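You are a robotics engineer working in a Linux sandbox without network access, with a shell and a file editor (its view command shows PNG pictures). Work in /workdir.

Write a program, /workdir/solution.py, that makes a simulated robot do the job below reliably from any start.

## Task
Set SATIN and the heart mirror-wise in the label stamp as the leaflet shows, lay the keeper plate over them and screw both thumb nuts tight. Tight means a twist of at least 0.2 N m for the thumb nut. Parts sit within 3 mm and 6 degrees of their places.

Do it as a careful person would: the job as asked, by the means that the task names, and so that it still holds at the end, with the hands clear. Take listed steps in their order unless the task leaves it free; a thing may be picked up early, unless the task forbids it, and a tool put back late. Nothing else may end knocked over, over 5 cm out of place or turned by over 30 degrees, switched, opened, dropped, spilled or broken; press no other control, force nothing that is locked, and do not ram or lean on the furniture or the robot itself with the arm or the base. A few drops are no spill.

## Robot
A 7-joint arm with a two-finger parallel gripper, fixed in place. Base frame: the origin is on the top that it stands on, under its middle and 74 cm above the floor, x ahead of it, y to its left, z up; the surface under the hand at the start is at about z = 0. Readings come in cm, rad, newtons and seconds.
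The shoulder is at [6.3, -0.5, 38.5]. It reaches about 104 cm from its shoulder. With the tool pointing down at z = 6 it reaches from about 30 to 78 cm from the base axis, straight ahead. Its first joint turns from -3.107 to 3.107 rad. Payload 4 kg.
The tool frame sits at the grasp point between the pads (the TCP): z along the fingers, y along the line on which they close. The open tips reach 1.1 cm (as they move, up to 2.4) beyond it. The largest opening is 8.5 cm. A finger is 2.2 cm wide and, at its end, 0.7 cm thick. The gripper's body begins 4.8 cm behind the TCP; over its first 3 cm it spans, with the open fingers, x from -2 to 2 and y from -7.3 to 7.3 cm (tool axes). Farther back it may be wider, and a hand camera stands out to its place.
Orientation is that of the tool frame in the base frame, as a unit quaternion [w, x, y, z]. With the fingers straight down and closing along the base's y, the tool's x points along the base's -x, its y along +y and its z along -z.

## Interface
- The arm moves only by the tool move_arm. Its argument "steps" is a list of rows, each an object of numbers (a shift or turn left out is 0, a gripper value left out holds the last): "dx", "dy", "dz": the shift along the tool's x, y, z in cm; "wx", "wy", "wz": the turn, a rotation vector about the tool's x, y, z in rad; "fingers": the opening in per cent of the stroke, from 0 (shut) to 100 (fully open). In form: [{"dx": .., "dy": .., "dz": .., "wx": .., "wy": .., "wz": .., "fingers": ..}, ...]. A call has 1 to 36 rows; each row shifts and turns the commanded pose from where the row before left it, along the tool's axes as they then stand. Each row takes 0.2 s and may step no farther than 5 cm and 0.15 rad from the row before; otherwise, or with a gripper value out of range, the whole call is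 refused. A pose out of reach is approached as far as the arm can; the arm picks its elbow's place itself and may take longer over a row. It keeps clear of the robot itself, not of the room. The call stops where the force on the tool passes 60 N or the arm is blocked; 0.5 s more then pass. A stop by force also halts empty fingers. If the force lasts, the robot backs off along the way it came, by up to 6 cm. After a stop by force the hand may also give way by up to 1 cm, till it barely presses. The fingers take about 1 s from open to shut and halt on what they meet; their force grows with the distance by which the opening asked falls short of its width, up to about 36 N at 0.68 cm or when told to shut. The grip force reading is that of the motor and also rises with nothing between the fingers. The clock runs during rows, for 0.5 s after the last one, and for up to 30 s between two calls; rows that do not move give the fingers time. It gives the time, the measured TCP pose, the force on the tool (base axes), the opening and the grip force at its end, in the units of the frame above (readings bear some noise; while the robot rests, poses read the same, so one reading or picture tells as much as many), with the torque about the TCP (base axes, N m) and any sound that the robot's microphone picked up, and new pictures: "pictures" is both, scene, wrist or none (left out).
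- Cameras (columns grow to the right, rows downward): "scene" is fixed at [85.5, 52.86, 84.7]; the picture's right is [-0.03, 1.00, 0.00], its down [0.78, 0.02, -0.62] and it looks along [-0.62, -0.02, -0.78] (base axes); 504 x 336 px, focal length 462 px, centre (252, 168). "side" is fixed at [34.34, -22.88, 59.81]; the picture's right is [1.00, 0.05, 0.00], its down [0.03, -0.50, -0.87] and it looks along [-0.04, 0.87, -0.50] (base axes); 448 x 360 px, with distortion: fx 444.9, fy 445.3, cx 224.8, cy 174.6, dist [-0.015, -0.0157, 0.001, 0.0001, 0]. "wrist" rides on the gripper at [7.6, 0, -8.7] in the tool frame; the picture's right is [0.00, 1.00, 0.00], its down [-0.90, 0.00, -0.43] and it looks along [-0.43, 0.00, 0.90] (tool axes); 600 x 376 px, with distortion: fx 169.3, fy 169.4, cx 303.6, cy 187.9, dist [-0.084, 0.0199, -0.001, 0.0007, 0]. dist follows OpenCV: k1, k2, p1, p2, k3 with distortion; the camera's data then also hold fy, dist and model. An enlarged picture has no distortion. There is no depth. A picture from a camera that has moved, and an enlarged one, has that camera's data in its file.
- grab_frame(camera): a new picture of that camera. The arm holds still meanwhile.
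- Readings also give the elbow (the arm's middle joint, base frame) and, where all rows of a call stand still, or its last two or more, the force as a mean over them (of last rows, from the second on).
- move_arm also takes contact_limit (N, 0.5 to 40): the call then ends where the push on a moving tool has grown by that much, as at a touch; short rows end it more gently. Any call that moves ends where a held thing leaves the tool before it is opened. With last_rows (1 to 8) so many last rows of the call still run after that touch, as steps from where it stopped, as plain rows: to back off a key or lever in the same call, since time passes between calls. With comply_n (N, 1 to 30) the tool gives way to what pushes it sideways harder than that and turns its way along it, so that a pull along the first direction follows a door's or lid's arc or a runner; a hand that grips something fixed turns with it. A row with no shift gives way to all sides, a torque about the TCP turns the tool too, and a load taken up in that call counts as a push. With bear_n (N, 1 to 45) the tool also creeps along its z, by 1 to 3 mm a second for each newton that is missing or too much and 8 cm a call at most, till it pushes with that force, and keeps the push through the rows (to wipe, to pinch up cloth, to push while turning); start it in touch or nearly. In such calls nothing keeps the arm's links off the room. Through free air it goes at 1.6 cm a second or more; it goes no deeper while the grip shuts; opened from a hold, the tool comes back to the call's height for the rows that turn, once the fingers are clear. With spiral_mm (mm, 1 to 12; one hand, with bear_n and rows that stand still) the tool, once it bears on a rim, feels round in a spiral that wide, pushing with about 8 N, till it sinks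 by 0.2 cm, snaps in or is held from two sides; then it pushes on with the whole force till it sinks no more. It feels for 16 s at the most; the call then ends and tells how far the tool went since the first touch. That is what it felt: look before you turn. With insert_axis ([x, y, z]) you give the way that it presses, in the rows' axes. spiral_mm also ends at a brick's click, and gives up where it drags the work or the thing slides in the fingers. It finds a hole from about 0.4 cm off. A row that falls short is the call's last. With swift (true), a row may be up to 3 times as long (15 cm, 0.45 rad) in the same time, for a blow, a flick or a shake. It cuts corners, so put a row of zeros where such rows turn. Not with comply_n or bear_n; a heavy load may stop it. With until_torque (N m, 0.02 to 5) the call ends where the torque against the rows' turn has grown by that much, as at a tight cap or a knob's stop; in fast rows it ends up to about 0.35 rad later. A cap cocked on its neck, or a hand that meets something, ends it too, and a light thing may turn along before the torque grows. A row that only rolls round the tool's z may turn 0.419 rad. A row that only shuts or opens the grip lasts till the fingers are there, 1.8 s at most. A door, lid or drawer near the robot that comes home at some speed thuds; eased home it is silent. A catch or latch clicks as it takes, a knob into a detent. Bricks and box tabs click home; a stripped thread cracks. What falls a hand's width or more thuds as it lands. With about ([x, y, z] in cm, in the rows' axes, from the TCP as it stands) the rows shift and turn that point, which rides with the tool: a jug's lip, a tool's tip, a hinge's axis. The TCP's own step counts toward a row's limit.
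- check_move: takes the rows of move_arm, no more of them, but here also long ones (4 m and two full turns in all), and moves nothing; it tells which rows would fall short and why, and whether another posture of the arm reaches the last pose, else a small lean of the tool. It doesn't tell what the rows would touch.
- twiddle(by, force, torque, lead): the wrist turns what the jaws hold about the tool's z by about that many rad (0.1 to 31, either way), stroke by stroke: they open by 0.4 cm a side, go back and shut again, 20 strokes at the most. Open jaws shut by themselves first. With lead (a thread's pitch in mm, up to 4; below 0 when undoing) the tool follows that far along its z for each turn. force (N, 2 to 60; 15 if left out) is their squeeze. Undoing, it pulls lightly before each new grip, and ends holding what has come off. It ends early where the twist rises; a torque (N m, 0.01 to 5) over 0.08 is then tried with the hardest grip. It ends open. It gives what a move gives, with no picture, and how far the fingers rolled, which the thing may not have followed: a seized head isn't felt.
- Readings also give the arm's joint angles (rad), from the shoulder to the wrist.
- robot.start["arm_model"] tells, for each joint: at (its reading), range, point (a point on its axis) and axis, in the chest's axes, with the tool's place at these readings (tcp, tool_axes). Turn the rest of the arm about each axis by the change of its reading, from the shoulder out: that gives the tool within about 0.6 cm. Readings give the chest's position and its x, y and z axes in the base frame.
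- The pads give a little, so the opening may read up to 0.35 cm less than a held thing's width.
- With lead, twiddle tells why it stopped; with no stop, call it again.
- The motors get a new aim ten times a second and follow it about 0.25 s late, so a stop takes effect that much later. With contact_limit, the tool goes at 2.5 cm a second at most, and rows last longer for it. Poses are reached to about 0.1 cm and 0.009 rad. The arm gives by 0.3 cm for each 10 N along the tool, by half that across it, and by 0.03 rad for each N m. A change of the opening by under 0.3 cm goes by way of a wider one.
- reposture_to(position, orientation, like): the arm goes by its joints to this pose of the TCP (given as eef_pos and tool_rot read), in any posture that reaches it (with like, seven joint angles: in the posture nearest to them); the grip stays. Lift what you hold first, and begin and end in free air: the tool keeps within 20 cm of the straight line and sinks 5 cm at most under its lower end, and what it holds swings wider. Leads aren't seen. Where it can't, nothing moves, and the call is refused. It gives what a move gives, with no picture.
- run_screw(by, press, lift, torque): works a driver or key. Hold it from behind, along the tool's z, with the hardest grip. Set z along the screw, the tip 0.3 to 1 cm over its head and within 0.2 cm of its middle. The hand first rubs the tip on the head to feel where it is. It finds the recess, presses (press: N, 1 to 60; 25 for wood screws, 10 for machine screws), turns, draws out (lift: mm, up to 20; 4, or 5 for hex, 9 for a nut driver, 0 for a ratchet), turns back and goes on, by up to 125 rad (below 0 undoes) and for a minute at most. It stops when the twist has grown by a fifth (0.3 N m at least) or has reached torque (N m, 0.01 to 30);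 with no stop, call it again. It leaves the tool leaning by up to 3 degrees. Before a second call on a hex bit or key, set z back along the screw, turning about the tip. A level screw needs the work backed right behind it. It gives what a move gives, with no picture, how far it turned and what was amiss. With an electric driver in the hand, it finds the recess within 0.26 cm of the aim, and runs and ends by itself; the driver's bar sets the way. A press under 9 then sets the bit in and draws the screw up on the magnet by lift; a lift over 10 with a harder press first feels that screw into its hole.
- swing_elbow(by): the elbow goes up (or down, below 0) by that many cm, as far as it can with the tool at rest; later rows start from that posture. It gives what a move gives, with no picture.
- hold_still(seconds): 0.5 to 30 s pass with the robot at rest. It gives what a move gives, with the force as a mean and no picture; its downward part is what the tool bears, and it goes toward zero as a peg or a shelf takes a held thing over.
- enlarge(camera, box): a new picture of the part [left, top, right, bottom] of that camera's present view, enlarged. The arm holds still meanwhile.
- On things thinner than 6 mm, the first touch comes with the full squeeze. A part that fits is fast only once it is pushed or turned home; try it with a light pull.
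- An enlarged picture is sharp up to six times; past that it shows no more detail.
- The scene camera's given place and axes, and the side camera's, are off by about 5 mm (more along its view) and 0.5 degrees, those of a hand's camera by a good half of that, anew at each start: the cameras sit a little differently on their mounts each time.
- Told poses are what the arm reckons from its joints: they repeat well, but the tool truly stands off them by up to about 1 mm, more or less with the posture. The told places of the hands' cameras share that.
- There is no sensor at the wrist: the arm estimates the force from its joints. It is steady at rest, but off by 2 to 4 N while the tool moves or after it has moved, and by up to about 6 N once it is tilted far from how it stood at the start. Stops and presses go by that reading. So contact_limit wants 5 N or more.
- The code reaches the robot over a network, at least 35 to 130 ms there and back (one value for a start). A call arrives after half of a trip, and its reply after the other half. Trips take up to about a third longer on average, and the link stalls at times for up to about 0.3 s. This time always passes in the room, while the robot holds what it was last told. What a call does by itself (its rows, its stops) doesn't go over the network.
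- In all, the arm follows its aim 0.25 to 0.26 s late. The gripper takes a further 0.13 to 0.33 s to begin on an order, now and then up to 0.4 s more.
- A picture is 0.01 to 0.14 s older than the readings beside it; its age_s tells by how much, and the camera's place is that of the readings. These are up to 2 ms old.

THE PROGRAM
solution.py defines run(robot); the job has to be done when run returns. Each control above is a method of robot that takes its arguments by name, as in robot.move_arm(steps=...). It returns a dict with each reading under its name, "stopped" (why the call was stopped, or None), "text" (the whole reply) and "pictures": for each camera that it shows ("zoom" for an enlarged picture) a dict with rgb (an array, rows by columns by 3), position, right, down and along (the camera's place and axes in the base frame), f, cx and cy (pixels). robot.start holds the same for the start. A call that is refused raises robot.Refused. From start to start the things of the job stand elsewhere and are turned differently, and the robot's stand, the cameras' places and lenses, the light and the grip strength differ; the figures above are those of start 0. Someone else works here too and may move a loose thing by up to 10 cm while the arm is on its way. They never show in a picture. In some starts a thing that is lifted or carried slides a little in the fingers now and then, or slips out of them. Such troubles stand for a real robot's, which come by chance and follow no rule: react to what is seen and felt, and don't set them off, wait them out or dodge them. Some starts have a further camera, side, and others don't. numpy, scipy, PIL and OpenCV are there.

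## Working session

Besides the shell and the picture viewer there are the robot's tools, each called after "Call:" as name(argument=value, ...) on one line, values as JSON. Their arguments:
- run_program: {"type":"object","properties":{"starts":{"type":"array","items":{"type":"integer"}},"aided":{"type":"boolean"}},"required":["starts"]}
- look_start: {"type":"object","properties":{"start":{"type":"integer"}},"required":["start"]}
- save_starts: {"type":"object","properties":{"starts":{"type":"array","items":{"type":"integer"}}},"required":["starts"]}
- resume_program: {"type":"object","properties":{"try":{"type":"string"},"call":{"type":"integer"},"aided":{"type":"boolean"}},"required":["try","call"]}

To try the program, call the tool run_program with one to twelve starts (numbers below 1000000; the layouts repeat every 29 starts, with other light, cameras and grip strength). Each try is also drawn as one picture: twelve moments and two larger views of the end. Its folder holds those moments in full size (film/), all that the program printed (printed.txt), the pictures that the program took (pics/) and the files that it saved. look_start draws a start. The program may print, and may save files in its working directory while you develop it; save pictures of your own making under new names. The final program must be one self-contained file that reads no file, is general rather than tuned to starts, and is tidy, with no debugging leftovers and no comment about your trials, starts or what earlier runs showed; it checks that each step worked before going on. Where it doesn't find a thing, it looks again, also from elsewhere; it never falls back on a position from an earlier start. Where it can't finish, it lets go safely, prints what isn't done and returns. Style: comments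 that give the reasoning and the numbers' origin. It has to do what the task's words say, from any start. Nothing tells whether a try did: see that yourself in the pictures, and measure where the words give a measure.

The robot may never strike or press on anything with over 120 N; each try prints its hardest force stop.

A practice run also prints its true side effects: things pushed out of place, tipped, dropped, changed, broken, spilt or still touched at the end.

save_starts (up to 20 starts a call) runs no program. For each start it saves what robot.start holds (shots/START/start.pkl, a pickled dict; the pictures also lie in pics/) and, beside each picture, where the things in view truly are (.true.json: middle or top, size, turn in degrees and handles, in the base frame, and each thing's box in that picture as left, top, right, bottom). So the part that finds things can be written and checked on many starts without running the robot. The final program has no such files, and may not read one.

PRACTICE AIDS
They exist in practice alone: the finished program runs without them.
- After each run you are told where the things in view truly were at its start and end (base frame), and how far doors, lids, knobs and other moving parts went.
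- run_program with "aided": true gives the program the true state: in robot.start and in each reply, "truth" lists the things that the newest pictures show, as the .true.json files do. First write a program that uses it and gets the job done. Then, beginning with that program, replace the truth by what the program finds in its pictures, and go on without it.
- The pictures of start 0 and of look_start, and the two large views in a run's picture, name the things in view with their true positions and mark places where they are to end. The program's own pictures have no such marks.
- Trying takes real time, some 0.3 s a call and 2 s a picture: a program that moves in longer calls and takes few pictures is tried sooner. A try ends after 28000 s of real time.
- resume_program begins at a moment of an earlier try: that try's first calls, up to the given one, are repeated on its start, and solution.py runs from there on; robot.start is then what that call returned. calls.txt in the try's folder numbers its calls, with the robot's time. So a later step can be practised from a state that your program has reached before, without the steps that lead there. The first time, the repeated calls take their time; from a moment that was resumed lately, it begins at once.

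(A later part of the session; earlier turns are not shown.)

```bash
cd /workdir && cat src/d_parts.py
```

```text
# ---------------------------------------------------------------- the kit
# The sizes were measured on enlarged pictures of the kit, taken from several sides.

BOARD_TOP = 1.2                      # the board's top over the table
BOARD_HALF = (36.0, 29.0)            # x runs along the leaflet, y toward it
LEAFLET_FOOT = 8.7                   # board y of the leaflet's lower edge
LEAFLET_RISE = (19.3, 26.5)          # how far back and up it runs from there
LEAFLET_HALF = 21.0

# Holder: origin in the middle of the slot's floor, x along it, the print on the -y side.
BASE_HALF, BASE_THICK, FEET = (9.02, 3.5), 1.2, 0.4
SLOT_HALF, RAIL_HALF, RAIL_TOP = (4.92, 1.26), (5.4, 1.75), 0.81
STUD_X, STUD_RADIUS, STUD_TOP = 6.735, 0.4, 3.8

# Block: origin in the middle of its foot, y toward the top of the glyph.
BLOCK_WIDTH, BLOCK_DEPTH, HEAD_HALF = 1.6, 2.4, (0.748, 0.803)
SHOULDER, FACE, GLYPH_TOP = 2.0, 2.79, 3.04

# Keeper plate: origin in the middle of its top.
KEEPER_HALF, KEEPER_THICK, WINDOW_HALF = (8.64, 2.3), 0.5, (4.95, 0.875)
REST_HEIGHT = 1.2                    # the two wooden rests that it lies on at first

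# Thumb nut: origin in the middle of its underside, which is a narrower collar.
NUT_RADIUS, NUT_HEIGHT, NUT_COLLAR = 1.3, 1.6, 0.45

# The leaflet's order, from the holder's right end to its left.
WORD = ("S", "A", "T", "I", "N", "heart")
SAME_UPSIDE_DOWN = ("S", "I", "N")


def frame_boxes(outer, inner, z0, z1):
    """The four bars of a rectangular frame."""
    z, h = (z0 + z1) / 2, (z1 - z0) / 2
    bars = []
    for side in (-1, 1):
        bars.append(box((0, side * (outer[1] + inner[1]) / 2, z), (outer[0], (outer[1] - inner[1]) / 2, h)))
        bars.append(box((side * (outer[0] + inner[0]) / 2, 0, z), ((outer[0] - inner[0]) / 2, outer[1], h)))
    return bars


def holder_shape():
    shape = Shape(0.35)
    shape.cuboid(*BASE_HALF, -BASE_THICK, 0, spacing=0.5)
    shape.cuboid(*RAIL_HALF, 0, RAIL_TOP, solid=False)
    shape.cuboid(*SLOT_HALF, 0, RAIL_TOP, solid=False)
    shape.boxes += frame_boxes(RAIL_HALF, SLOT_HALF, 0, RAIL_TOP)
    for x in (-STUD_X, STUD_X):
        shape.posts.append((x, STUD_RADIUS, 0, STUD_TOP - 0.06))
        shape.circle(x, 0.345, STUD_TOP, 16)
    return shape


def block_shape():
    shape = Shape(0.15)
    shape.cuboid(BLOCK_WIDTH / 2, BLOCK_DEPTH / 2, 0, SHOULDER)
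    shape.cuboid(*HEAD_HALF, SHOULDER, FACE)
    return shape


def keeper_shape():
    shape = Shape(0.35)
    shape.cuboid(*KEEPER_HALF, -KEEPER_THICK, 0, solid=False)
    shape.cuboid(*WINDOW_HALF, -KEEPER_THICK, 0, solid=False)
    shape.boxes += frame_boxes(KEEPER_HALF, WINDOW_HALF, -KEEPER_THICK, 0)
    for x in (-STUD_X, STUD_X):
        shape.circle(x, 0.453, 0, 16)
    return shape


def nut_shape():
    # The dark bore is its one sharp edge; the knurled rim is ragged and often faint.
    shape = Shape(0.2)
    shape.circle(0, 0.42, NUT_HEIGHT, 48)
    shape.circle(0, 1.2, NUT_HEIGHT, 32)
    shape.circle(0, NUT_RADIUS - 0.02, NUT_COLLAR, 12)
    shape.posts.append((0, NUT_RADIUS - 0.02, NUT_COLLAR, NUT_HEIGHT - 0.1))
    return shape


class Kind:
    """What all parts of one sort share: edges to fit, solids to keep clear of, a middle."""

    def __init__(self, name, shape, solids, rest):
        self.name, self.shape, self.solids = name, shape, solids
        self.rest = rest  # the origin's height over what the part stands on
        self.hull = np.vstack([corners(solid) for solid in solids])
        self.middle = (self.hull.min(0) + self.hull.max(0)) / 2


HOLDER = Kind("type holder", holder_shape(), [
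    box((0, 0, -(BASE_THICK + FEET) / 2), (*BASE_HALF, (BASE_THICK + FEET) / 2)),
    box((0, 0, RAIL_TOP / 2), (*RAIL_HALF, RAIL_TOP / 2)),
    box((-STUD_X, 0, STUD_TOP / 2), (STUD_RADIUS, STUD_RADIUS, STUD_TOP / 2)),
    box((STUD_X, 0, STUD_TOP / 2), (STUD_RADIUS, STUD_RADIUS, STUD_TOP / 2))], BASE_THICK + FEET)
BLOCK = Kind("block", block_shape(), [
    box((0, 0, SHOULDER / 2), (BLOCK_WIDTH / 2, BLOCK_DEPTH / 2, SHOULDER / 2)),
    box((0, 0, (SHOULDER + GLYPH_TOP) / 2), (*HEAD_HALF, (GLYPH_TOP - SHOULDER) / 2))], 0.0)
KEEPER = Kind("keeper plate", keeper_shape(), [
    box((0, 0, -KEEPER_THICK / 2), (*KEEPER_HALF, KEEPER_THICK / 2))], KEEPER_THICK)
NUT = Kind("thumb nut", nut_shape(), [
    (flat(0, 0, NUT_HEIGHT / 2, k * np.pi / 4), vec(NUT_RADIUS, 0.54, NUT_HEIGHT / 2))
    for k in range(4)], 0.0)


class Part:
    """One thing on the bench, as last seen."""

    def __init__(self, kind, T):
        self.kind, self.pose = kind, T
        self.glyph = None  # a block's letter, once it is read
        self.seat = None   # its pose in the holder, once it is built in
        self.sure = True   # False from when it may have moved until it is seen again

    def __str__(self):
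        return f"{self.glyph} block" if self.glyph else self.kind.name

    @property
    def middle(self):
        return apply(self.pose, self.kind.middle)

    @property
    def upright(self):
        return self.pose[2, 2] > np.cos(0.2)

    @property
    def solids(self):
        return moved_boxes(self.pose, self.kind.solids)


GLYPH_STEP = 0.025
GLYPH_XS = np.arange(-0.6, 0.601, GLYPH_STEP)
GLYPH_YS = np.arange(-0.675, 0.676, GLYPH_STEP)


def glyph_masks():
    """The glyphs as they stand on the blocks, that is mirrored, in strokes 0.235 cm wide."""
    hook = [(-.33, .37), (-.2, .47), (0, .515), (.2, .47), (.33, .37), (.365, .25), (.3, .12), (.17, .03)]
    strokes = {
        "S": [hook + [(-x, -y) for x, y in reversed(hook)]],
        "A": [[(-.425, -.51), (0, .51), (.425, -.51)], [(-.29, -.2), (.29, -.2)]],
        "T": [[(-.425, .52), (.425, .52)], [(0, .52), (0, -.51)]],
        "I": [[(0, .51), (0, -.51)]],
        "N": [[(-.39, .51), (-.39, -.51), (.39, .51), (.39, -.51)]],
    }
    t = np.linspace(0, 2 * np.pi, 60)
    heart = np.c_[0.55 * np.sin(t) ** 3,
                  0.095 + 0.04 * (13 * np.cos(t) - 5 * np.cos(2 * t) - 2 * np.cos(3 * t) - np.cos(4 * t))]
    fine = 8  # drawn larger and shrunk, for soft rims

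    def pixels(points):
        cells = (np.array(points) - (GLYPH_XS[0], GLYPH_YS[0])) / GLYPH_STEP + 0.5
        return np.round(cells * fine).astype(np.int32)

    masks = {}
    for name in WORD:
        canvas = np.zeros((len(GLYPH_YS) * fine, len(GLYPH_XS) * fine), np.uint8)
        if name == "heart":
            cv2.fillPoly(canvas, [pixels(heart)], 255)
        else:
            cv2.polylines(canvas, [pixels(s) for s in strokes[name]], False, 255,
                          round(0.235 / GLYPH_STEP * fine))
        masks[name] = cv2.resize(canvas, (len(GLYPH_XS), len(GLYPH_YS)),
                                 interpolation=cv2.INTER_AREA).astype(np.float32) / 255
    return masks


GLYPHS = glyph_masks()
HALF_TURN = turn(Z * np.pi)


def leaflet_boxes(board):
    """The leaflet as a thick slab behind its printed face."""
    back, up = LEAFLET_RISE
    slope = np.arctan2(up, back)
    face = pose(rot(X * slope), (0, LEAFLET_FOOT + back / 2, up / 2))
    return [(board @ face @ shift(z=-3), vec(LEAFLET_HALF, np.hypot(back, up) / 2, 3))]


def on_board(board, point, margin=0.0):
    """Whether a point lies over the board, by at least that margin."""
    local = apply(inv(board), point)
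    return np.all(np.abs(local[..., :2]) < vec(*BOARD_HALF) - margin, axis=-1)
```

```bash
cd /workdir && cat src/e_seeing.py
```

```text
# ---------------------------------------------------------------- finding things in pictures

def warmth(rgb):
    """Red less blue over their sum: about -0.05 on the board, 0.27 on wood, 0.5 and more on brass."""
    return (rgb[..., 0] - rgb[..., 2]) / (rgb[..., 0] + rgb[..., 2] + 12)


def brass_mask(rgb):
    """Brass is yellow. Wood and cloth have about as much more green than blue as they have more
    red than green (wood up to 0.08 more); brass has 0.15 and more, unless it glares."""
    red, green, blue = cv2.GaussianBlur(rgb.astype(np.float32), (0, 0), 0.8).transpose(2, 0, 1)
    yellow, orange = (green - blue) / (green + blue + 12), (red - green) / (red + green + 12)
    needed = np.where(np.minimum(red, green) > 240, 0.08, 0.125)
    return ((yellow - np.abs(orange) > needed) & (orange < 0.25)).astype(np.uint8)


def find_board(views):
    """The board's pose and a mark up to 1. Wood lies beside it and before it, but not behind."""
    xs, ys = np.arange(-70.0, 160), np.arange(-100.0, 150)
    total, count = 0, 0
    for view in views:
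        rgb, seen = view.plan(shift(z=BOARD_TOP), xs, ys)
        green = (rgb[..., 1] - rgb[..., 0]) / (rgb[..., 1] + rgb[..., 0] + 12)
        wood = np.clip((warmth(rgb) - 0.1) / 0.08, -1, 1)
        total = total + np.dstack([wood, np.clip(green / 0.03, -1, 1)]) * seen[..., None]
        count = count + seen
    looks = (total / np.maximum(count, 1)[..., None]).astype(np.float32)
    r = np.arange(-52.0, 53)
    gx, gy = np.meshgrid(r, r)
    best = (-1.0, None)
    for yaw in np.radians(np.arange(0, 360, 2.0)):
        x, y = np.cos(yaw) * gx + np.sin(yaw) * gy, np.cos(yaw) * gy - np.sin(yaw) * gx
        out = np.maximum(np.abs(x) - BOARD_HALF[0], -y - BOARD_HALF[1])
        rim = np.clip(out, -1, 1) * (np.abs(out) < 4) * (y < 22)
        inner = (out < -1) & (y < LEAFLET_FOOT - 2)
        kernel = np.dstack([0.75 * rim / np.abs(rim).sum(), 0.25 * inner / inner.sum()])
        marks = cv2.matchTemplate(looks, kernel.astype(np.float32), cv2.TM_CCORR)
        _, mark, _, (column, row) = cv2.minMaxLoc(marks)
        if mark > best[0]:
            best = (mark, flat(xs[column] + r[-1], ys[row] + r[-1], BOARD_TOP, yaw))
    return best[1], best[0]


def fit_board(board, views):
    shape = Shape(1.0)
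    hx, hy = BOARD_HALF
    shape.line((-hx, -hy, 0), (hx, -hy, 0))
    for x in (-hx, hx):
        shape.line((x, -hy, 0), (x, LEAFLET_FOOT, 0))
    return fit(shape, board, views, (3, 3, 1e-3, 1e-4, 1e-4, 0.05), (2, 1.5, 1, 0.6, 0.4))


def edge_field(view, T, xs, ys):
    """The direction of edges on a plane, as cosine and sine of twice their normal's angle,
    fading out where there is no edge; and where the plane is seen."""
    fine = [np.arange(2 * len(s)) * (s[1] - s[0]) / 2 + s[0] - (s[1] - s[0]) / 4 for s in (xs, ys)]
    rgb, seen = view.plan(T, *fine)
    tone = cv2.GaussianBlur(16 * np.sqrt(rgb), (0, 0), 1.0)
    gx, gy = cv2.Sobel(tone, cv2.CV_32F, 1, 0) / 8, cv2.Sobel(tone, cv2.CV_32F, 0, 1) / 8
    xx, xy, yy = (gx * gx).sum(2), (gx * gy).sum(2), (gy * gy).sum(2)
    seen = cv2.erode(seen.astype(np.uint8), np.ones((7, 7), np.uint8)).astype(np.float32)
    field = np.dstack([xx - yy, 2 * xy]) * (seen / (xx + yy + 20))[..., None]
    return (cv2.resize(a, (len(xs), len(ys)), interpolation=cv2.INTER_AREA) for a in (field, seen))


def edge_kernel(points, tangents, yaw, step):
    """What edge_field would hold around a part with these edges."""
    R = rot(Z * yaw)
    points, tangents = points @ R.T, tangents @ R.T
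    half = int(np.linalg.norm(points[:, :2], axis=1).max() / step) + 2
    kernel = np.zeros((2 * half + 1, 2 * half + 1, 2), np.float32)
    column, row = (np.round(points[:, :2] / step).astype(int) + half).T
    twice = 2 * np.arctan2(tangents[:, 1], tangents[:, 0])
    np.add.at(kernel, (row, column), -np.c_[np.cos(twice), np.sin(twice)] / len(points))
    return kernel


def correlate(field, kernel):
    half = len(kernel) // 2
    padded = cv2.copyMakeBorder(field, half, half, half, half, cv2.BORDER_CONSTANT)
    return cv2.matchTemplate(padded, kernel, cv2.TM_CCORR)


def peaks(marks, apart, least, most):
    """The best cells of a map, each at least so many cells from the others."""
    marks, found = marks.copy(), []
    while len(found) < most:
        _, mark, _, (column, row) = cv2.minMaxLoc(marks)
        if mark < least:
            break
        found.append((mark, row, column))
        cv2.circle(marks, (column, row), int(apart), -1, -1)
    return found


def search_grid(board, views, step):
    """The board's x and y over the area within 24 cm of the views' middles."""
    middles = apply(inv(board), [view.on_plane((view.width / 2, view.height / 2), BOARD_TOP)[0] for view in views])
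    return (np.arange(middles[:, i].min() - 24, middles[:, i].max() + 24, step) for i in (0, 1))


def spot_plates(kind, views, board):
    """Likely poses of the holder or the keeper plate, the best first."""
    step = 0.25
    xs, ys = search_grid(board, views, step)
    points, tangents, shown = kind.shape.edges(vec(0, 0, 1e3))
    # Only level edges near the part's top face stay in place on one plane from all sides.
    keep = shown & (np.abs(tangents[:, 2]) < 0.1) & (points[:, 2] > -0.1) & (points[:, 2] < 1)
    found = []
    levels = [HOLDER.rest] if kind is HOLDER else [REST_HEIGHT + KEEPER_THICK, KEEPER_THICK]
    for level in levels:
        plane = board @ shift(z=level + points[keep, 2].mean())
        fields, seens = zip(*(edge_field(view, plane, xs, ys) for view in views))
        field = sum(fields) / np.maximum(sum(seens), 1)[..., None]
        yaws = np.radians(np.arange(0, 180, 3.0))
        marks = np.array([correlate(field, edge_kernel(points[keep], tangents[keep], yaw, step))
                          for yaw in yaws])
        for mark, row, column in peaks(marks.max(0), 4 / step, 0.15, 3):
            yaw = yaws[marks[:, row, column].argmax()]
            found.append((mark, board @ flat(xs[column], ys[row], level, yaw)))
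    return sorted(found, key=lambda item: -item[0])


def merge(found, apart):
    """Of marked poses that lie together, only the best."""
    kept = []
    for mark, T in sorted(found, key=lambda item: -item[0]):
        if all(gap(T, other) > apart for _, other in kept):
            kept.append((mark, T))
    return kept


def spot_nuts(views, board):
    """Likely poses of thumb nuts, the best first: a rim with a bore in its middle."""
    step = 0.12
    kernels = []
    for radius in (0.42, 1.25):
        ring = Shape(1)
        ring.circle(0, radius, 0, 90)
        kernels.append(edge_kernel(ring.points, ring.tangents, 0, step))
    found = []
    for view in views:
        xs, ys = search_grid(board, [view], step)
        field, _ = edge_field(view, board @ shift(z=NUT_HEIGHT), xs, ys)
        bore, rim = (np.maximum(correlate(field, kernel), 0) for kernel in kernels)
        for mark, row, column in peaks(np.sqrt(bore * rim), 2 / step, 0.25, 4):
            found.append((mark, board @ shift(xs[column], ys[row])))
    return merge(found, 1.8)


def spot_blocks(views, board):
    """Likely places of blocks, the best first: patches of brass of about a block's size."""
    step = 0.12
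    found = []
    for view in views:
        xs, ys = search_grid(board, [view], step)
        rgb, seen = view.plan(board @ shift(z=1.2), xs, ys)
        brass = (brass_mask(rgb) * seen).astype(np.float32)
        share = cv2.GaussianBlur(brass, (0, 0), 1 / step)
        # A block stands alone; a wide yellow area is something else. From straight above only
        # its two shoulders are brass, which gives a mark of about 0.08.
        marks = share - 1.5 * cv2.GaussianBlur(brass, (0, 0), 3 / step)
        for mark, row, column in peaks(marks, 2.6 / step, 0.03, 10):
            T = board @ shift(xs[column], ys[row])
            steep = -unit(T[:3, 3] - view.eye)[2]  # a view from above places it best
            found.append((min(mark, 0.08) * steep, T))
    return merge(found, 2.4)


def read_glyph(T, view):
    """The glyph on a block at pose T: its name, the pose with y toward its top, and a mark up to 1."""
    best = (None, T, -1.0)
    for turned in (T, T @ HALF_TURN):
        rgb, seen = view.plan(turned @ shift(z=GLYPH_TOP), GLYPH_XS, GLYPH_YS)
        eye = apply(inv(turned), view.eye) - Z * GLYPH_TOP
        if seen.mean() < 0.95 or unit(eye)[2] < 0.5:
            break
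        patch = np.sqrt(rgb[..., 0] + rgb[..., 1])
        # From the side, the raised glyph also shows its walls, on the side toward the eye.
        wall = eye[:2] / eye[2] * (GLYPH_TOP - FACE) / GLYPH_STEP
        for name, mask in GLYPHS.items():
            walls = [cv2.warpAffine(mask, np.c_[np.eye(2), k * wall], mask.shape[::-1]) for k in (0.5, 1)]
            drawn = cv2.GaussianBlur(np.maximum(mask, 0.55 * np.max(walls, 0)), (0, 0), 1)
            mark = float(cv2.matchTemplate(patch, drawn[2:-2, 2:-2], cv2.TM_CCOEFF_NORMED).max())
            if mark > best[2]:
                best = (name, turned, mark)
    return best


def brass_patch(view, point):
    """The outline, in pixels, of the brass nearest to a point, or None."""
    scale = view.scale(point)
    mask = cv2.morphologyEx(brass_mask(view.rgb), cv2.MORPH_OPEN, np.ones((3, 3), np.uint8))
    # Seen from above, the dark face cuts the brass in two; a block is at most 3.7 cm across.
    density = cv2.GaussianBlur(mask.astype(np.float32), (0, 0), 1.1 * scale)
    spots = peaks(density, 2.6 * scale, 0.04, 5)
    if not spots:
        return None
    wanted = view.project(point)[0]
    _, row, column = min(spots, key=lambda s: np.hypot(s[2] - wanted[0], s[1] - wanted[1]))
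    pixels = np.argwhere(mask)[:, ::-1]
    centre = vec(column, row)
    for _ in range(3):
        hull = cv2.convexHull(pixels[np.linalg.norm(pixels - centre, axis=1) < 2.15 * scale])[:, 0]
        centre = (hull.min(0) + hull.max(0)) / 2
    return hull.astype(float)


# How far a part that stands level may be from a guess: free in the plane, little out of it.
LEVEL = vec(0.5, 0.5, 0.04, 0.004, 0.004, 0.2)
TIPPED = vec(0.5, 0.5, 0.4, 0.012, 0.012, 0.2)
NEAR = vec(0.15, 0.15, 0.15, 0.005, 0.005, 0.005)
LOOSE = vec(0.5, 0.5, 0.5, 0.2, 0.2, 0.2)


def fit_upright_block(view, point, floors):
    """A block that stands near the point on one of the floors: its pose, glyph and support."""
    hull = brass_patch(view, point)
    best = (None, None, 0.0)
    for floor in floors if hull is not None else ():
        x, y, _ = view.on_plane((hull.min(0) + hull.max(0)) / 2, floor + 1.4)[0]
        for yaws in np.radians(np.arange(0, 180, 7.5)).reshape(4, -1):
            T = snap(BLOCK.shape, flat(x, y, floor, 0), view, 0.6, [Z * yaw for yaw in yaws])
            T = fit(BLOCK.shape, T, [view], LEVEL, prior=flat(*T[:2, 3], floor, yaw_of(T)))
            glyph, T, match = read_glyph(T, view)
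            mark = support(BLOCK.shape, T, [view])
            if match > 0.7 and mark > best[2]:
                best = (T, glyph, mark)
    return best


def crossing(views, pixels):
    """The point nearest to the lines of sight through these pixels."""
    A, b = np.zeros((3, 3)), np.zeros(3)
    for view, pixel in zip(views, pixels):
        d = view.rays(pixel)[0]
        across = np.eye(3) - np.outer(d, d)
        A, b = A + across, b + across @ view.eye
    return np.linalg.solve(A + 1e-9 * np.eye(3), b)


def edge_windows(view, point, reach):
    """For sliding an outline over a view, within reach of a point. Gives a function that turns
    the outline's pixels and normals into a map of marks, and the slide of each cell in pixels."""
    cell = 0.1 * view.scale(point)
    half, slides = 32 + round(reach / 0.1), round(reach / 0.1)
    corner = view.project(point)[0] - half * cell
    fine = np.stack(np.meshgrid(*[np.arange(0, 2 * half + 1, 0.5)] * 2), -1) * cell + corner
    tone = sample(cv2.GaussianBlur(view.tone, (0, 0), 0.3 * cell), fine)
    gx, gy = (cv2.Sobel(tone, cv2.CV_32F, *order) / 8 for order in ((1, 0), (0, 1)))
    total = (gx * gx + gy * gy).sum(2)
    maps = []
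    for a in np.arange(12) * np.pi / 12:
        across = ((gx * np.cos(a) + gy * np.sin(a)) ** 2).sum(2)
        mark = ((across / (total + 1e-3)) ** 6 * total / (total + 25)).astype(np.float32)
        maps.append(cv2.GaussianBlur(cv2.dilate(mark, np.ones((3, 3))), (0, 0), 1.5)[::2, ::2])
    windows = np.lib.stride_tricks.sliding_window_view(np.array(maps), (2 * slides + 1,) * 2, (1, 2))

    def best_slide(u, normals):
        columns, rows = np.clip(np.round((u - corner) / cell).astype(int) - slides, 0, windows.shape[1] - 1).T
        bins = np.round(np.arctan2(normals[:, 1], normals[:, 0]) * 12 / np.pi).astype(int) % 12
        marks = windows[bins, rows, columns].sum(0) / (len(u) + 20)
        _, mark, _, at = cv2.minMaxLoc(marks)
        return mark, (vec(*at) - slides) * cell

    return best_slide


def fit_tumbled(kind, views, point, screens, possible):
    """The pose of a small part near a point, however it lies, and its support. Thousands of
    attitudes are slid over the first view, the best of them over the others, and the best of
    those are fitted; possible tells whether a pose can be."""
    attitudes = list(Rotation.random(6000 if kind is BLOCK else 1200, random_state=0).as_matrix())
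    found = [[0.0, R, []] for R in attitudes]
    for view in views:
        best_slide, middle = edge_windows(view, point, 1.4), view.project(point)[0]
        for item in found:
            _, _, u, normals = outline(kind.shape, pose(item[1], point) @ shift(*-kind.middle), view)
            mark, slide = best_slide(u, normals) if len(u) else (0.0, 0.0)
            item[0] += mark
            item[2].append(middle + slide)
        found = sorted(found, key=lambda item: -item[0])[:500]
    best, tried = (None, 0.0), []
    for _, R, middles in found:
        if len(tried) == 30 or any(R[:, 2] @ Q[:, 2] > 0.98 and (kind is NUT or abs(R[:, 0] @ Q[:, 0]) > 0.98) for Q in tried):
            continue
        tried.append(R)
        T = pose(R, crossing(views, middles)) @ shift(*-kind.middle)
        # The views disagree by a millimetre or two, so each is judged on its own.
        T = fit(kind.shape, T, views, LOOSE, (0.3, 0.25, 0.2, 0.15, 0.1, 0.06), screens, slack=0.1)
        mark = np.mean([support(kind.shape, fit(kind.shape, T, [view], NEAR, (0.2, 0.1, 0.06), screens), [view], screens)
                        for view in views])
        if mark > best[1] and possible(T):
            best = (T, float(mark))
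    return best


def fit_level(kind, guess, view, reach, screens=(), spread=LEVEL, rises=(0.0,)):
    """A part that lies level within reach of the guess: its pose and support. Where the part's
    or the camera's height is in doubt, each of rises is tried."""
    turns = [Z * 0] if kind is NUT else [Z * a for a in np.linspace(-0.06, 0.06, 5)]
    best = (guess, 0.0)
    for rise in rises:
        T = guess
        for slide in (reach, 0.3):
            T = snap(kind.shape, T, view, slide, turns, screens)
            # The slide was across the line of sight; follow that line back to the part's level.
            ray = T[:3, 3] - view.eye
            T = pose(p=ray * (guess[2, 3] + rise - T[2, 3]) / ray[2]) @ T
        T = fit(kind.shape, T, [view], spread, (0.3, 0.2, 0.15, 0.1, 0.06, 0.05), screens)
        best = max(best, (T, support(kind.shape, T, [view], screens)), key=lambda found: found[1])
    return best


def print_contrast(T, view):
    """How much busier the middle of the holder's -y side is than its ends; None if it doesn't show."""
    side = T @ shift(0, -BASE_HALF[1], -BASE_THICK / 2) @ turn(X * np.pi / 2)
    if unit(apply(inv(side), view.eye))[2] < 0.2:
        return None
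    xs = np.arange(-7, 7, 0.04)
    rgb, seen = view.plan(side, xs, np.arange(-0.3, 0.31, 0.1))
    if seen.mean() < 0.9:
        return None
    tone = np.log(rgb.sum(2) + 30)
    ripple = np.abs(cv2.blur(tone, (3, 3)) - cv2.blur(tone, (21, 3))).mean(0)
    return float(ripple[np.abs(xs) < 3].mean() / (ripple[np.abs(xs) > 4.2].mean() + 0.004))


def calibrate(mount, views, seen, tilted):
    """The wrist camera's true mount and the holder's pose, from views of it from several sides
    and the poses at which they show it."""
    # The camera is off by about 3 mm (more along its view) and 0.3 degrees. The holder's height
    # is known from the board's, unless it tilts over the rim.
    give = (0.12, 0.03) if tilted else (0.04, 0.002)
    spread = np.r_[0.3, 0.3, 0.6, [0.005] * 3, 2, 2, give[0], give[1], give[1], 0.2]
    stiffness = np.diag(1 / spread ** 2)
    mount0 = mount
    holder = holder0 = flat(*seen[0][:2, 3], BOARD_TOP + HOLDER.rest, yaw_of(seen[0]))
    for _ in range(4):
        A = stiffness.copy()
        b = stiffness @ np.r_[twist_between(mount, mount0), twist_between(holder, holder0)]
        for view, T in zip(views, seen):
            # Each view fixes the holder relative to the camera, the better the more edges it has;
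            # but the arm itself stands off its readings by up to 1 mm.
            _, weight, J = edge_terms(HOLDER.shape, T, view, 0.05)
            sure = J.T @ (J * weight[:, None]) + 1e-6 * np.eye(6)
            sure = np.linalg.inv(np.linalg.inv(sure) + np.diag(np.r_[[0.04] * 3, [0.003] * 3] ** 2))
            relative = inv(view.camera) @ T

            def miss(step):
                return twist_between(view.tool @ nudge(mount, step[:6]) @ relative, nudge(holder, step[6:]))

            now = miss(np.zeros(12))
            J = np.array([(miss(1e-4 * e) - now) / 1e-4 for e in np.eye(12)]).T
            A, b = A + J.T @ sure @ J, b - J.T @ sure @ now
        step = np.linalg.solve(A, b)
        mount, holder = nudge(mount, step[:6]), nudge(holder, step[6:])
    return mount, holder


def clutter_near(point, views, board, screens):
    """Points on top of whatever lies on the table beside the board near the point (a tray, say):
    where no view shows wood. Its rim is as high as the board, things on it up to 3 cm."""
    step = 0.2
    r = np.arange(-6, 6.01, step)
    xs, ys = point[0] + r, point[1] + r
    gx, gy = np.meshgrid(xs, ys)
    cells = np.stack([gx, gy, 0 * gx + BOARD_TOP], -1)
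    wood, other = np.zeros(gx.shape, bool), np.zeros(gx.shape, bool)
    for view in views:
        rgb, seen = view.plan(shift(z=BOARD_TOP), xs, ys)
        seen &= ~hidden_by(screens, cells.reshape(-1, 3), view.eye).reshape(gx.shape)
        woody = (warmth(rgb) > 0.14) & (rgb[..., 1] > 0.6 * rgb[..., 0])
        wood, other = wood | (seen & woody), other | (seen & ~woody)
    taken = (other & ~wood & ~on_board(board, cells, -0.3)).astype(np.uint8)
    taken = cv2.morphologyEx(taken, cv2.MORPH_OPEN, np.ones((2, 2), np.uint8))
    cells[cv2.distanceTransform(taken, cv2.DIST_L2, 3) * step > 1.6, 2] = 3.0
    return cells[taken > 0]
```

```bash
cd /workdir && cat src/f_arm.py src/g_bench.py
```

```text
# ---------------------------------------------------------------- the arm

UPPER_ARM, FOREARM, HAND_LENGTH = 42.08, 31.43, 30.95   # between the joints of robot.start["arm_model"]
WRIST_SPAN = (26.0, 71.3)    # shoulder to wrist, just inside what the elbow's range allows
WRIST_BEND = 1.95            # the sixth joint ends at 2.04
DOWN = np.diag([1.0, -1.0, -1.0])
ROW_SHIFT, ROW_TURN, MOST_ROWS = 3.5, 0.14, 36
TOUCH = 9.0                  # N: well over the 2 to 4 N that the force reading errs by on the move


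def rows_along(start, path, row_shift=ROW_SHIFT):
    """The rows of move_arm that lead from one pose through others in straight lines."""
    rows = []
    for goal in path:
        twist = twist_between(start, goal)
        n = int(np.ceil(max(np.linalg.norm(twist[:3]) / row_shift, np.linalg.norm(twist[3:]) / ROW_TURN, 1e-6)))
        for i in range(n):
            step = twist_between(nudge(start, twist * i / n), nudge(start, twist * (i + 1) / n))
            rows.append(dict(zip(("dx", "dy", "dz", "wx", "wy", "wz"), map(float, step))))
        start = goal
    return rows


class Arm:
    """The robot's controls in terms of poses. It keeps track of the commanded pose (aim), from
    which rows count, beside the measured one (tool)."""

    def __init__(self, robot):
        self.robot = robot
        start = robot.start
        chest = pose(np.array(start["chest axes"]).T, start["chest position"])
        joints = apply(chest, start["arm_model"]["point"])
        self.shoulder = vec(*joints[0, :2], joints[1, 2])
        self.lens = start["pictures"]["wrist"]
        self.mount = pose(CAMERA_AXES, CAMERA_PLACE)
        self.take(start)

    def take(self, reply, aim=None):
        """Notes a reply. After a stop the robot counts from where the tool got to."""
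        w, x, y, z = reply["tool_rot"]
        self.tool = pose(Rotation.from_quat((x, y, z, w)).as_matrix(), reply["eef_pos"])
        self.width, self.force = reply["grip_width"], vec(*reply["force"])
        self.aim = self.tool if aim is None or reply["stopped"] else aim
        # The fifth and seventh joints together tell which way round the hand is wound.
        wound = reply["joint angles"][4] + reply["joint angles"][6]
        self.roll = wound + wrap(self.polar(self.tool)[5] - wound)
        self.reply = reply
        return reply["stopped"]

    # Poses as the arm sees them: bearing and distance from its first axis, height, the hand's
    # lean (two numbers), and its roll, which is 0 with the camera outward and the last joint centred.

    def polar(self, T):
        dx, dy = T[:2, 3] - self.shoulder[:2]
        bearing = np.arctan2(dy, dx)
        R = rot(-Z * bearing) @ T[:3, :3]
        lean = swing(-Z, R[:, 2])
        return vec(bearing, np.hypot(dx, dy), T[2, 3], *rotvec(lean)[:2], yaw_of(lean.T @ R))

    def cartesian(self, bearing, radius, z, lean_x, lean_y, roll):
        R = rot(Z * bearing) @ rot((lean_x, lean_y, 0)) @ rot(Z * roll) @ DOWN
        return pose(R, (*(self.shoulder[:2] + radius * vec(np.cos(bearing), np.sin(bearing))), z))

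    def radius(self, points):
        return np.linalg.norm(np.asarray(points)[..., :2] - self.shoulder[:2], axis=-1)

    def outward(self, point):
        return unit(vec(*(point[:2] - self.shoulder[:2]), 0))

    def reaches(self, T):
        """Whether the arm gets to a pose with its elbow up."""
        way = T[:3, 3] - HAND_LENGTH * T[:3, 2] - self.shoulder
        span = np.linalg.norm(way)
        if not WRIST_SPAN[0] < span < WRIST_SPAN[1] or np.hypot(*way[:2]) < 18:
            return False
        way /= span
        along = (UPPER_ARM ** 2 - FOREARM ** 2 + span ** 2) / (2 * span)
        elbow = along * way + np.sqrt(UPPER_ARM ** 2 - along ** 2) * unit(Z - way[2] * way)
        return angle(span * way - elbow, T[:3, 2]) < WRIST_BEND

    def strain(self, T):
        """A cost for awkward poses: a leaning hand, and a roll that the elbow has to help with."""
        _, _, _, lean_x, lean_y, roll = self.polar(T)
        beyond = max(abs(roll) - 2.0, 0)
        return 1.5 * lean_x ** 2 + lean_y ** 2 + 0.02 * roll ** 2 + beyond ** 2 * (0.3 + 3 * np.hypot(lean_x, lean_y))

    def fingers_at(self, opening):
        return float(np.clip(100 * opening / FULL_OPENING, 0, 100))

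    def follow(self, path, opening=None, row_shift=ROW_SHIFT, free=False, **options):
        """Moves through the poses and comes to rest; returns why it stopped early, or None."""
        rows = rows_along(self.aim, path, row_shift) + [{}]
        if opening is not None:
            rows[0]["fingers"] = self.fingers_at(opening)
        for first in range(0, len(rows), MOST_ROWS):
            batch, aim = rows[first:first + MOST_ROWS], self.aim
            for row in batch:
                aim = nudge(aim, [row.get(key, 0.0) for key in ("dx", "dy", "dz", "wx", "wy", "wz")])
            if self.take(self.robot.move_arm(steps=[row or {"dz": 0.0} for row in batch], **options), aim):
                break
        # In free air the tool ends within 0.1 cm of where it is truly aimed. If it is farther from
        # aim, a call that presses or twiddles has moved the commanded pose.
        miss = twist_between(self.aim, self.tool)
        if free and (np.linalg.norm(miss[:3]) > 0.2 or np.linalg.norm(miss[3:]) > 0.015):
            self.aim = self.tool
        return self.reply["stopped"]

    def feel_to(self, goal, row_shift=0.4):
        """Moves toward a goal until the hand or its load touches something, and tells if it did.
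        A stop takes effect 0.25 s late, so the shorter the rows, the softer the touch."""
        return bool(self.follow([goal], row_shift=row_shift, contact_limit=TOUCH))

    def feel_in(self, force, spiral_mm):
        """Bears down on the rim of a hole and circles until what the hand holds sinks in."""
        axis = [float(v) for v in self.tool[:3, :3].T @ -Z]
        self.take(self.robot.move_arm(steps=[{"dz": 0.0}] * 5, bear_n=force, spiral_mm=spiral_mm, insert_axis=axis))

    def rise(self, height):
        return self.follow([shift(z=height) @ self.aim], free=True)

    def grip(self, opening):
        """Sets the fingers and waits for them; 0 is the hardest grip."""
        rows = [{"fingers": self.fingers_at(opening)}]
        self.take(self.robot.move_arm(steps=rows), self.aim)

    def settle(self, goal, within, tries=5):
        """Brings the measured pose closer to a goal than one move does (0.1 cm), by aiming off.
        within holds the misses allowed, as a twist."""
        for _ in range(tries):
            miss = twist_between(self.tool, goal)
            if np.all(np.abs(miss) < within):
                return
            # Only what is out of bounds is mended, so that the rest stays as it is.
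            if self.follow([nudge(self.aim, 0.8 * miss * (np.abs(miss) > 0.5 * within))]):
                return

    def picture(self, point=None, radius=None):
        """A wrist picture: all of it, or enlarged round a point."""
        box = None
        if point is not None:
            x, y, depth = apply(inv(self.tool @ self.mount), point)
            height, width = self.lens["rgb"].shape[:2]
            scale = self.lens["f"] / max(depth, 1.0)
            # Enlarging more than six times shows no more.
            half = vec(width, height) / 2 * np.clip(2 * radius * scale / height, 1 / 6, 0.98)
            centre = np.clip(vec(x, y) * scale + (self.lens["cx"], self.lens["cy"]), half, (width, height) - half)
            box = [int(v) for v in np.r_[centre - half, centre + half]]
        if box:
            picture = self.robot.enlarge(camera="wrist", box=box)["pictures"]["zoom"]
        else:
            picture = self.robot.grab_frame(camera="wrist")["pictures"]["wrist"]
        # The picture's axes are told to more places than tool_rot is.
        tool = pose(told_camera(picture)[:3, :3] @ CAMERA_AXES.T, self.tool[:3, 3])
        view = View(picture, tool @ self.mount, moved_boxes(tool, hand_screens(self.width)))
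        view.tool = tool
        return view


def told_camera(picture):
    axes = np.c_[picture["right"], picture["down"], picture["along"]]
    return pose(Rotation.from_matrix(axes).as_matrix(), picture["position"])


# ---------------------------------------------------------------- the bench, and getting about on it

class Bench:
    """What is known of the things on the table, and the arm's ways among them."""

    def __init__(self, arm):
        self.arm = arm
        self.board = None
        self.parts = []
        self.rests = []        # the keeper plate's rests, as boxes
        self.clutter = []      # things beside the board, as boxes
        self.held = None       # the part in the hand
        self.in_hand = None    # its pose in the tool frame

    def of(self, kind):
        return [part for part in self.parts if part.kind is kind]

    @property
    def holder(self):
        return self.of(HOLDER)[0]

    def place_holder(self, T):
        """Notes the holder's pose, and with it that of all that is built into it."""
        self.holder.pose = T
        for part in self.parts:
            if part.seat is not None:
                part.pose = T @ part.seat

    def furniture(self):
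        # The robot's stand has a foot plate and a column; a wall rises behind the board.
        boxes = [box((0, 0, -5), (300, 300, 5)), box((2.5, 4, 8.5), (10.5, 17, 1.5)),
                 box((0, 0, 4), (8, 8, 4)), box((2, 4, 30), (9, 14, 22))]
        if self.board is not None:
            boxes += [(self.board @ shift(z=-BOARD_TOP / 2), vec(*BOARD_HALF, BOARD_TOP / 2)),
                      (self.board @ shift(y=BOARD_HALF[1] + 10), vec(200, 10, 200))]
            boxes += leaflet_boxes(self.board)
        return boxes + self.rests + self.clutter

    def solids(self, without=()):
        return [solid for part in self.parts if part is not self.held and part not in without
                for solid in part.solids]

    def room(self, poses, width, boxes, load=None):
        """The least distance between the hand, with a load (points in its frame), and the boxes."""
        balls = hand_spheres(round(width, 1))
        if load is not None:
            balls = np.vstack([balls, np.c_[load, np.zeros(len(load))]])
        points = np.vstack([apply(T, balls[:, :3]) for T in poses])
        radii = np.tile(balls[:, 3], len(poses))
        room = distance_to(boxes, points) - radii
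        if self.board is not None:
            # Things lie about beside the board, up to 4 cm high; only the fingers go down there.
            beside = (radii > 1.5) & ~on_board(self.board, points, -3)
            room[beside] = np.minimum(room, points[:, 2] - radii - 3.5)[beside]
        return float(room.min())

    def load(self):
        return None if self.held is None else apply(self.in_hand, self.held.kind.hull)

    def route(self, goal):
        """Poses that lead up, round the robot and down to a goal, clear of everything; or None.
        Going round rather than straight keeps the arm unfolded and its last joint unwound."""
        arm = self.arm
        start, end = arm.polar(arm.aim), arm.polar(goal)
        start[5] = arm.roll
        boxes, load = self.furniture() + self.solids(), self.load()
        width = arm.width if self.held else FULL_OPENING
        # At either end the hand may stand closer to things than it should pass them.
        needed = min(1.0, self.room([arm.aim], width, boxes, load) - 0.15, self.room([goal], width, boxes, load) - 0.15)
        for height, inner in itertools.product((0, 13, 18, 25, 33), (False, True)):
            stops = [start, np.r_[start[:2], max(start[2], height), start[3:]],
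                     np.r_[end[:2], max(end[2], height), end[3:]], end]
            if inner:
                stops[2:2] = [vec(stop[0], 42, max(height, 16), 0, 0, stop[5]) for stop in (start, end)]
            path = []
            for a, b in zip(stops, stops[1:]):
                way = np.abs(b - a)
                length = np.linalg.norm(way[:3] * (max(a[1], b[1]), 1, 1))
                turning = np.hypot(abs(b[0] + b[5] - a[0] - a[5]), np.linalg.norm(way[3:5]))
                n = int(np.ceil(max(length / ROW_SHIFT, turning / ROW_TURN) * 1.05))
                path += [arm.cartesian(*(a + (b - a) * (i + 1) / n)) for i in range(n)]
            between = [nudge(a, twist_between(a, b) / 2) for a, b in zip([arm.aim] + path, path)]
            if all(arm.reaches(T) for T in path[1:]) and (
                    not path or self.room(path + between, width, boxes, load) > needed):
                return path
        return None

    def go(self, goal, opening=None):
        """Takes the hand to a pose in free air."""
        arm = self.arm
        path = self.route(goal)
        if path is None:
            raise Mishap("there is no clear way to where the hand has to go")
        stopped = arm.follow(path, opening, free=True)
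        self.check_hold()
        if stopped or gap(arm.tool, goal) > 0.6 or angle(arm.tool[:3, 0], goal[:3, 0]) > 0.06:
            raise Mishap(f"the arm fell short of where it was sent ({stopped})")

    def check_hold(self):
        """Raises Mishap if the fingers have closed on nothing."""
        if self.held is not None and self.arm.width < self.held_width - 0.45:
            part, self.held = self.held, None
            part.pose = flat(*part.middle[:2], BOARD_TOP + part.kind.rest, yaw_of(part.pose))
            part.sure = False
            raise Mishap(f"the {part} slipped out of the fingers")
        if self.held is not None:
            self.held.pose = self.arm.tool @ self.in_hand

    def viewpoint(self, point, distance, side):
        """An easy tool pose that puts the camera at a distance from the point, on a given side of
        it (a direction) or, where the arm can't do that, on a side nearer to the arm's best range."""
        arm = self.arm
        boxes, load = self.furniture() + self.solids(), self.load()
        easier = arm.outward(point) * np.sign(48 - arm.radius(point))
        for give in (0, 0.25, 0.5, 0.9, 1.5):
            eye = point + distance * unit(unit(side) + give * easier)
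            bearing = arm.polar(pose(p=eye))[0]
            options = []
            for lean, roll in itertools.product(np.arange(-0.6, 1.3, 0.15), np.arange(-2.8, 2.9, 0.2)):
                R = arm.cartesian(bearing, 0, 0, 0, -lean, roll)[:3, :3]
                x, y, z = R.T @ unit(point - eye)
                # The fingers hide what lies over 0.55 rad behind the tool's axis (toward its -x).
                back, aside = np.arctan2(-x, z), np.arcsin(y)
                if -0.15 < back < (0.25 if self.held else 0.5) and abs(aside) < 0.45:
                    T = pose(R, eye - R @ arm.mount[:3, 3])
                    # From the side, the point is best seen with the camera on that side of the hand.
                    askew = np.hypot(*side[:2]) * angle(R[:, 0], side * (1, 1, 0))
                    options.append((arm.strain(T) + 0.12 * abs(roll - arm.roll) + aside ** 2 + askew, T))
            for _, T in sorted(options, key=lambda option: option[0]):
                if arm.reaches(T) and self.room([T], FULL_OPENING, boxes, load) > 1.5:
                    return T
        return None

    def look(self, point, radius, distance, side=Z):
        """Goes and takes a picture of all within a radius of the point; None if it can't."""
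        T = self.viewpoint(point, distance, side)
        if T is None or self.route(T) is None:
            return None
        self.go(T)
        return self.picture(point, radius)

    def picture(self, point=None, radius=None):
        view = self.arm.picture(point, radius)
        view.load = [] if self.held is None else moved_boxes(view.tool @ self.in_hand, self.held.kind.solids)
        return view
```

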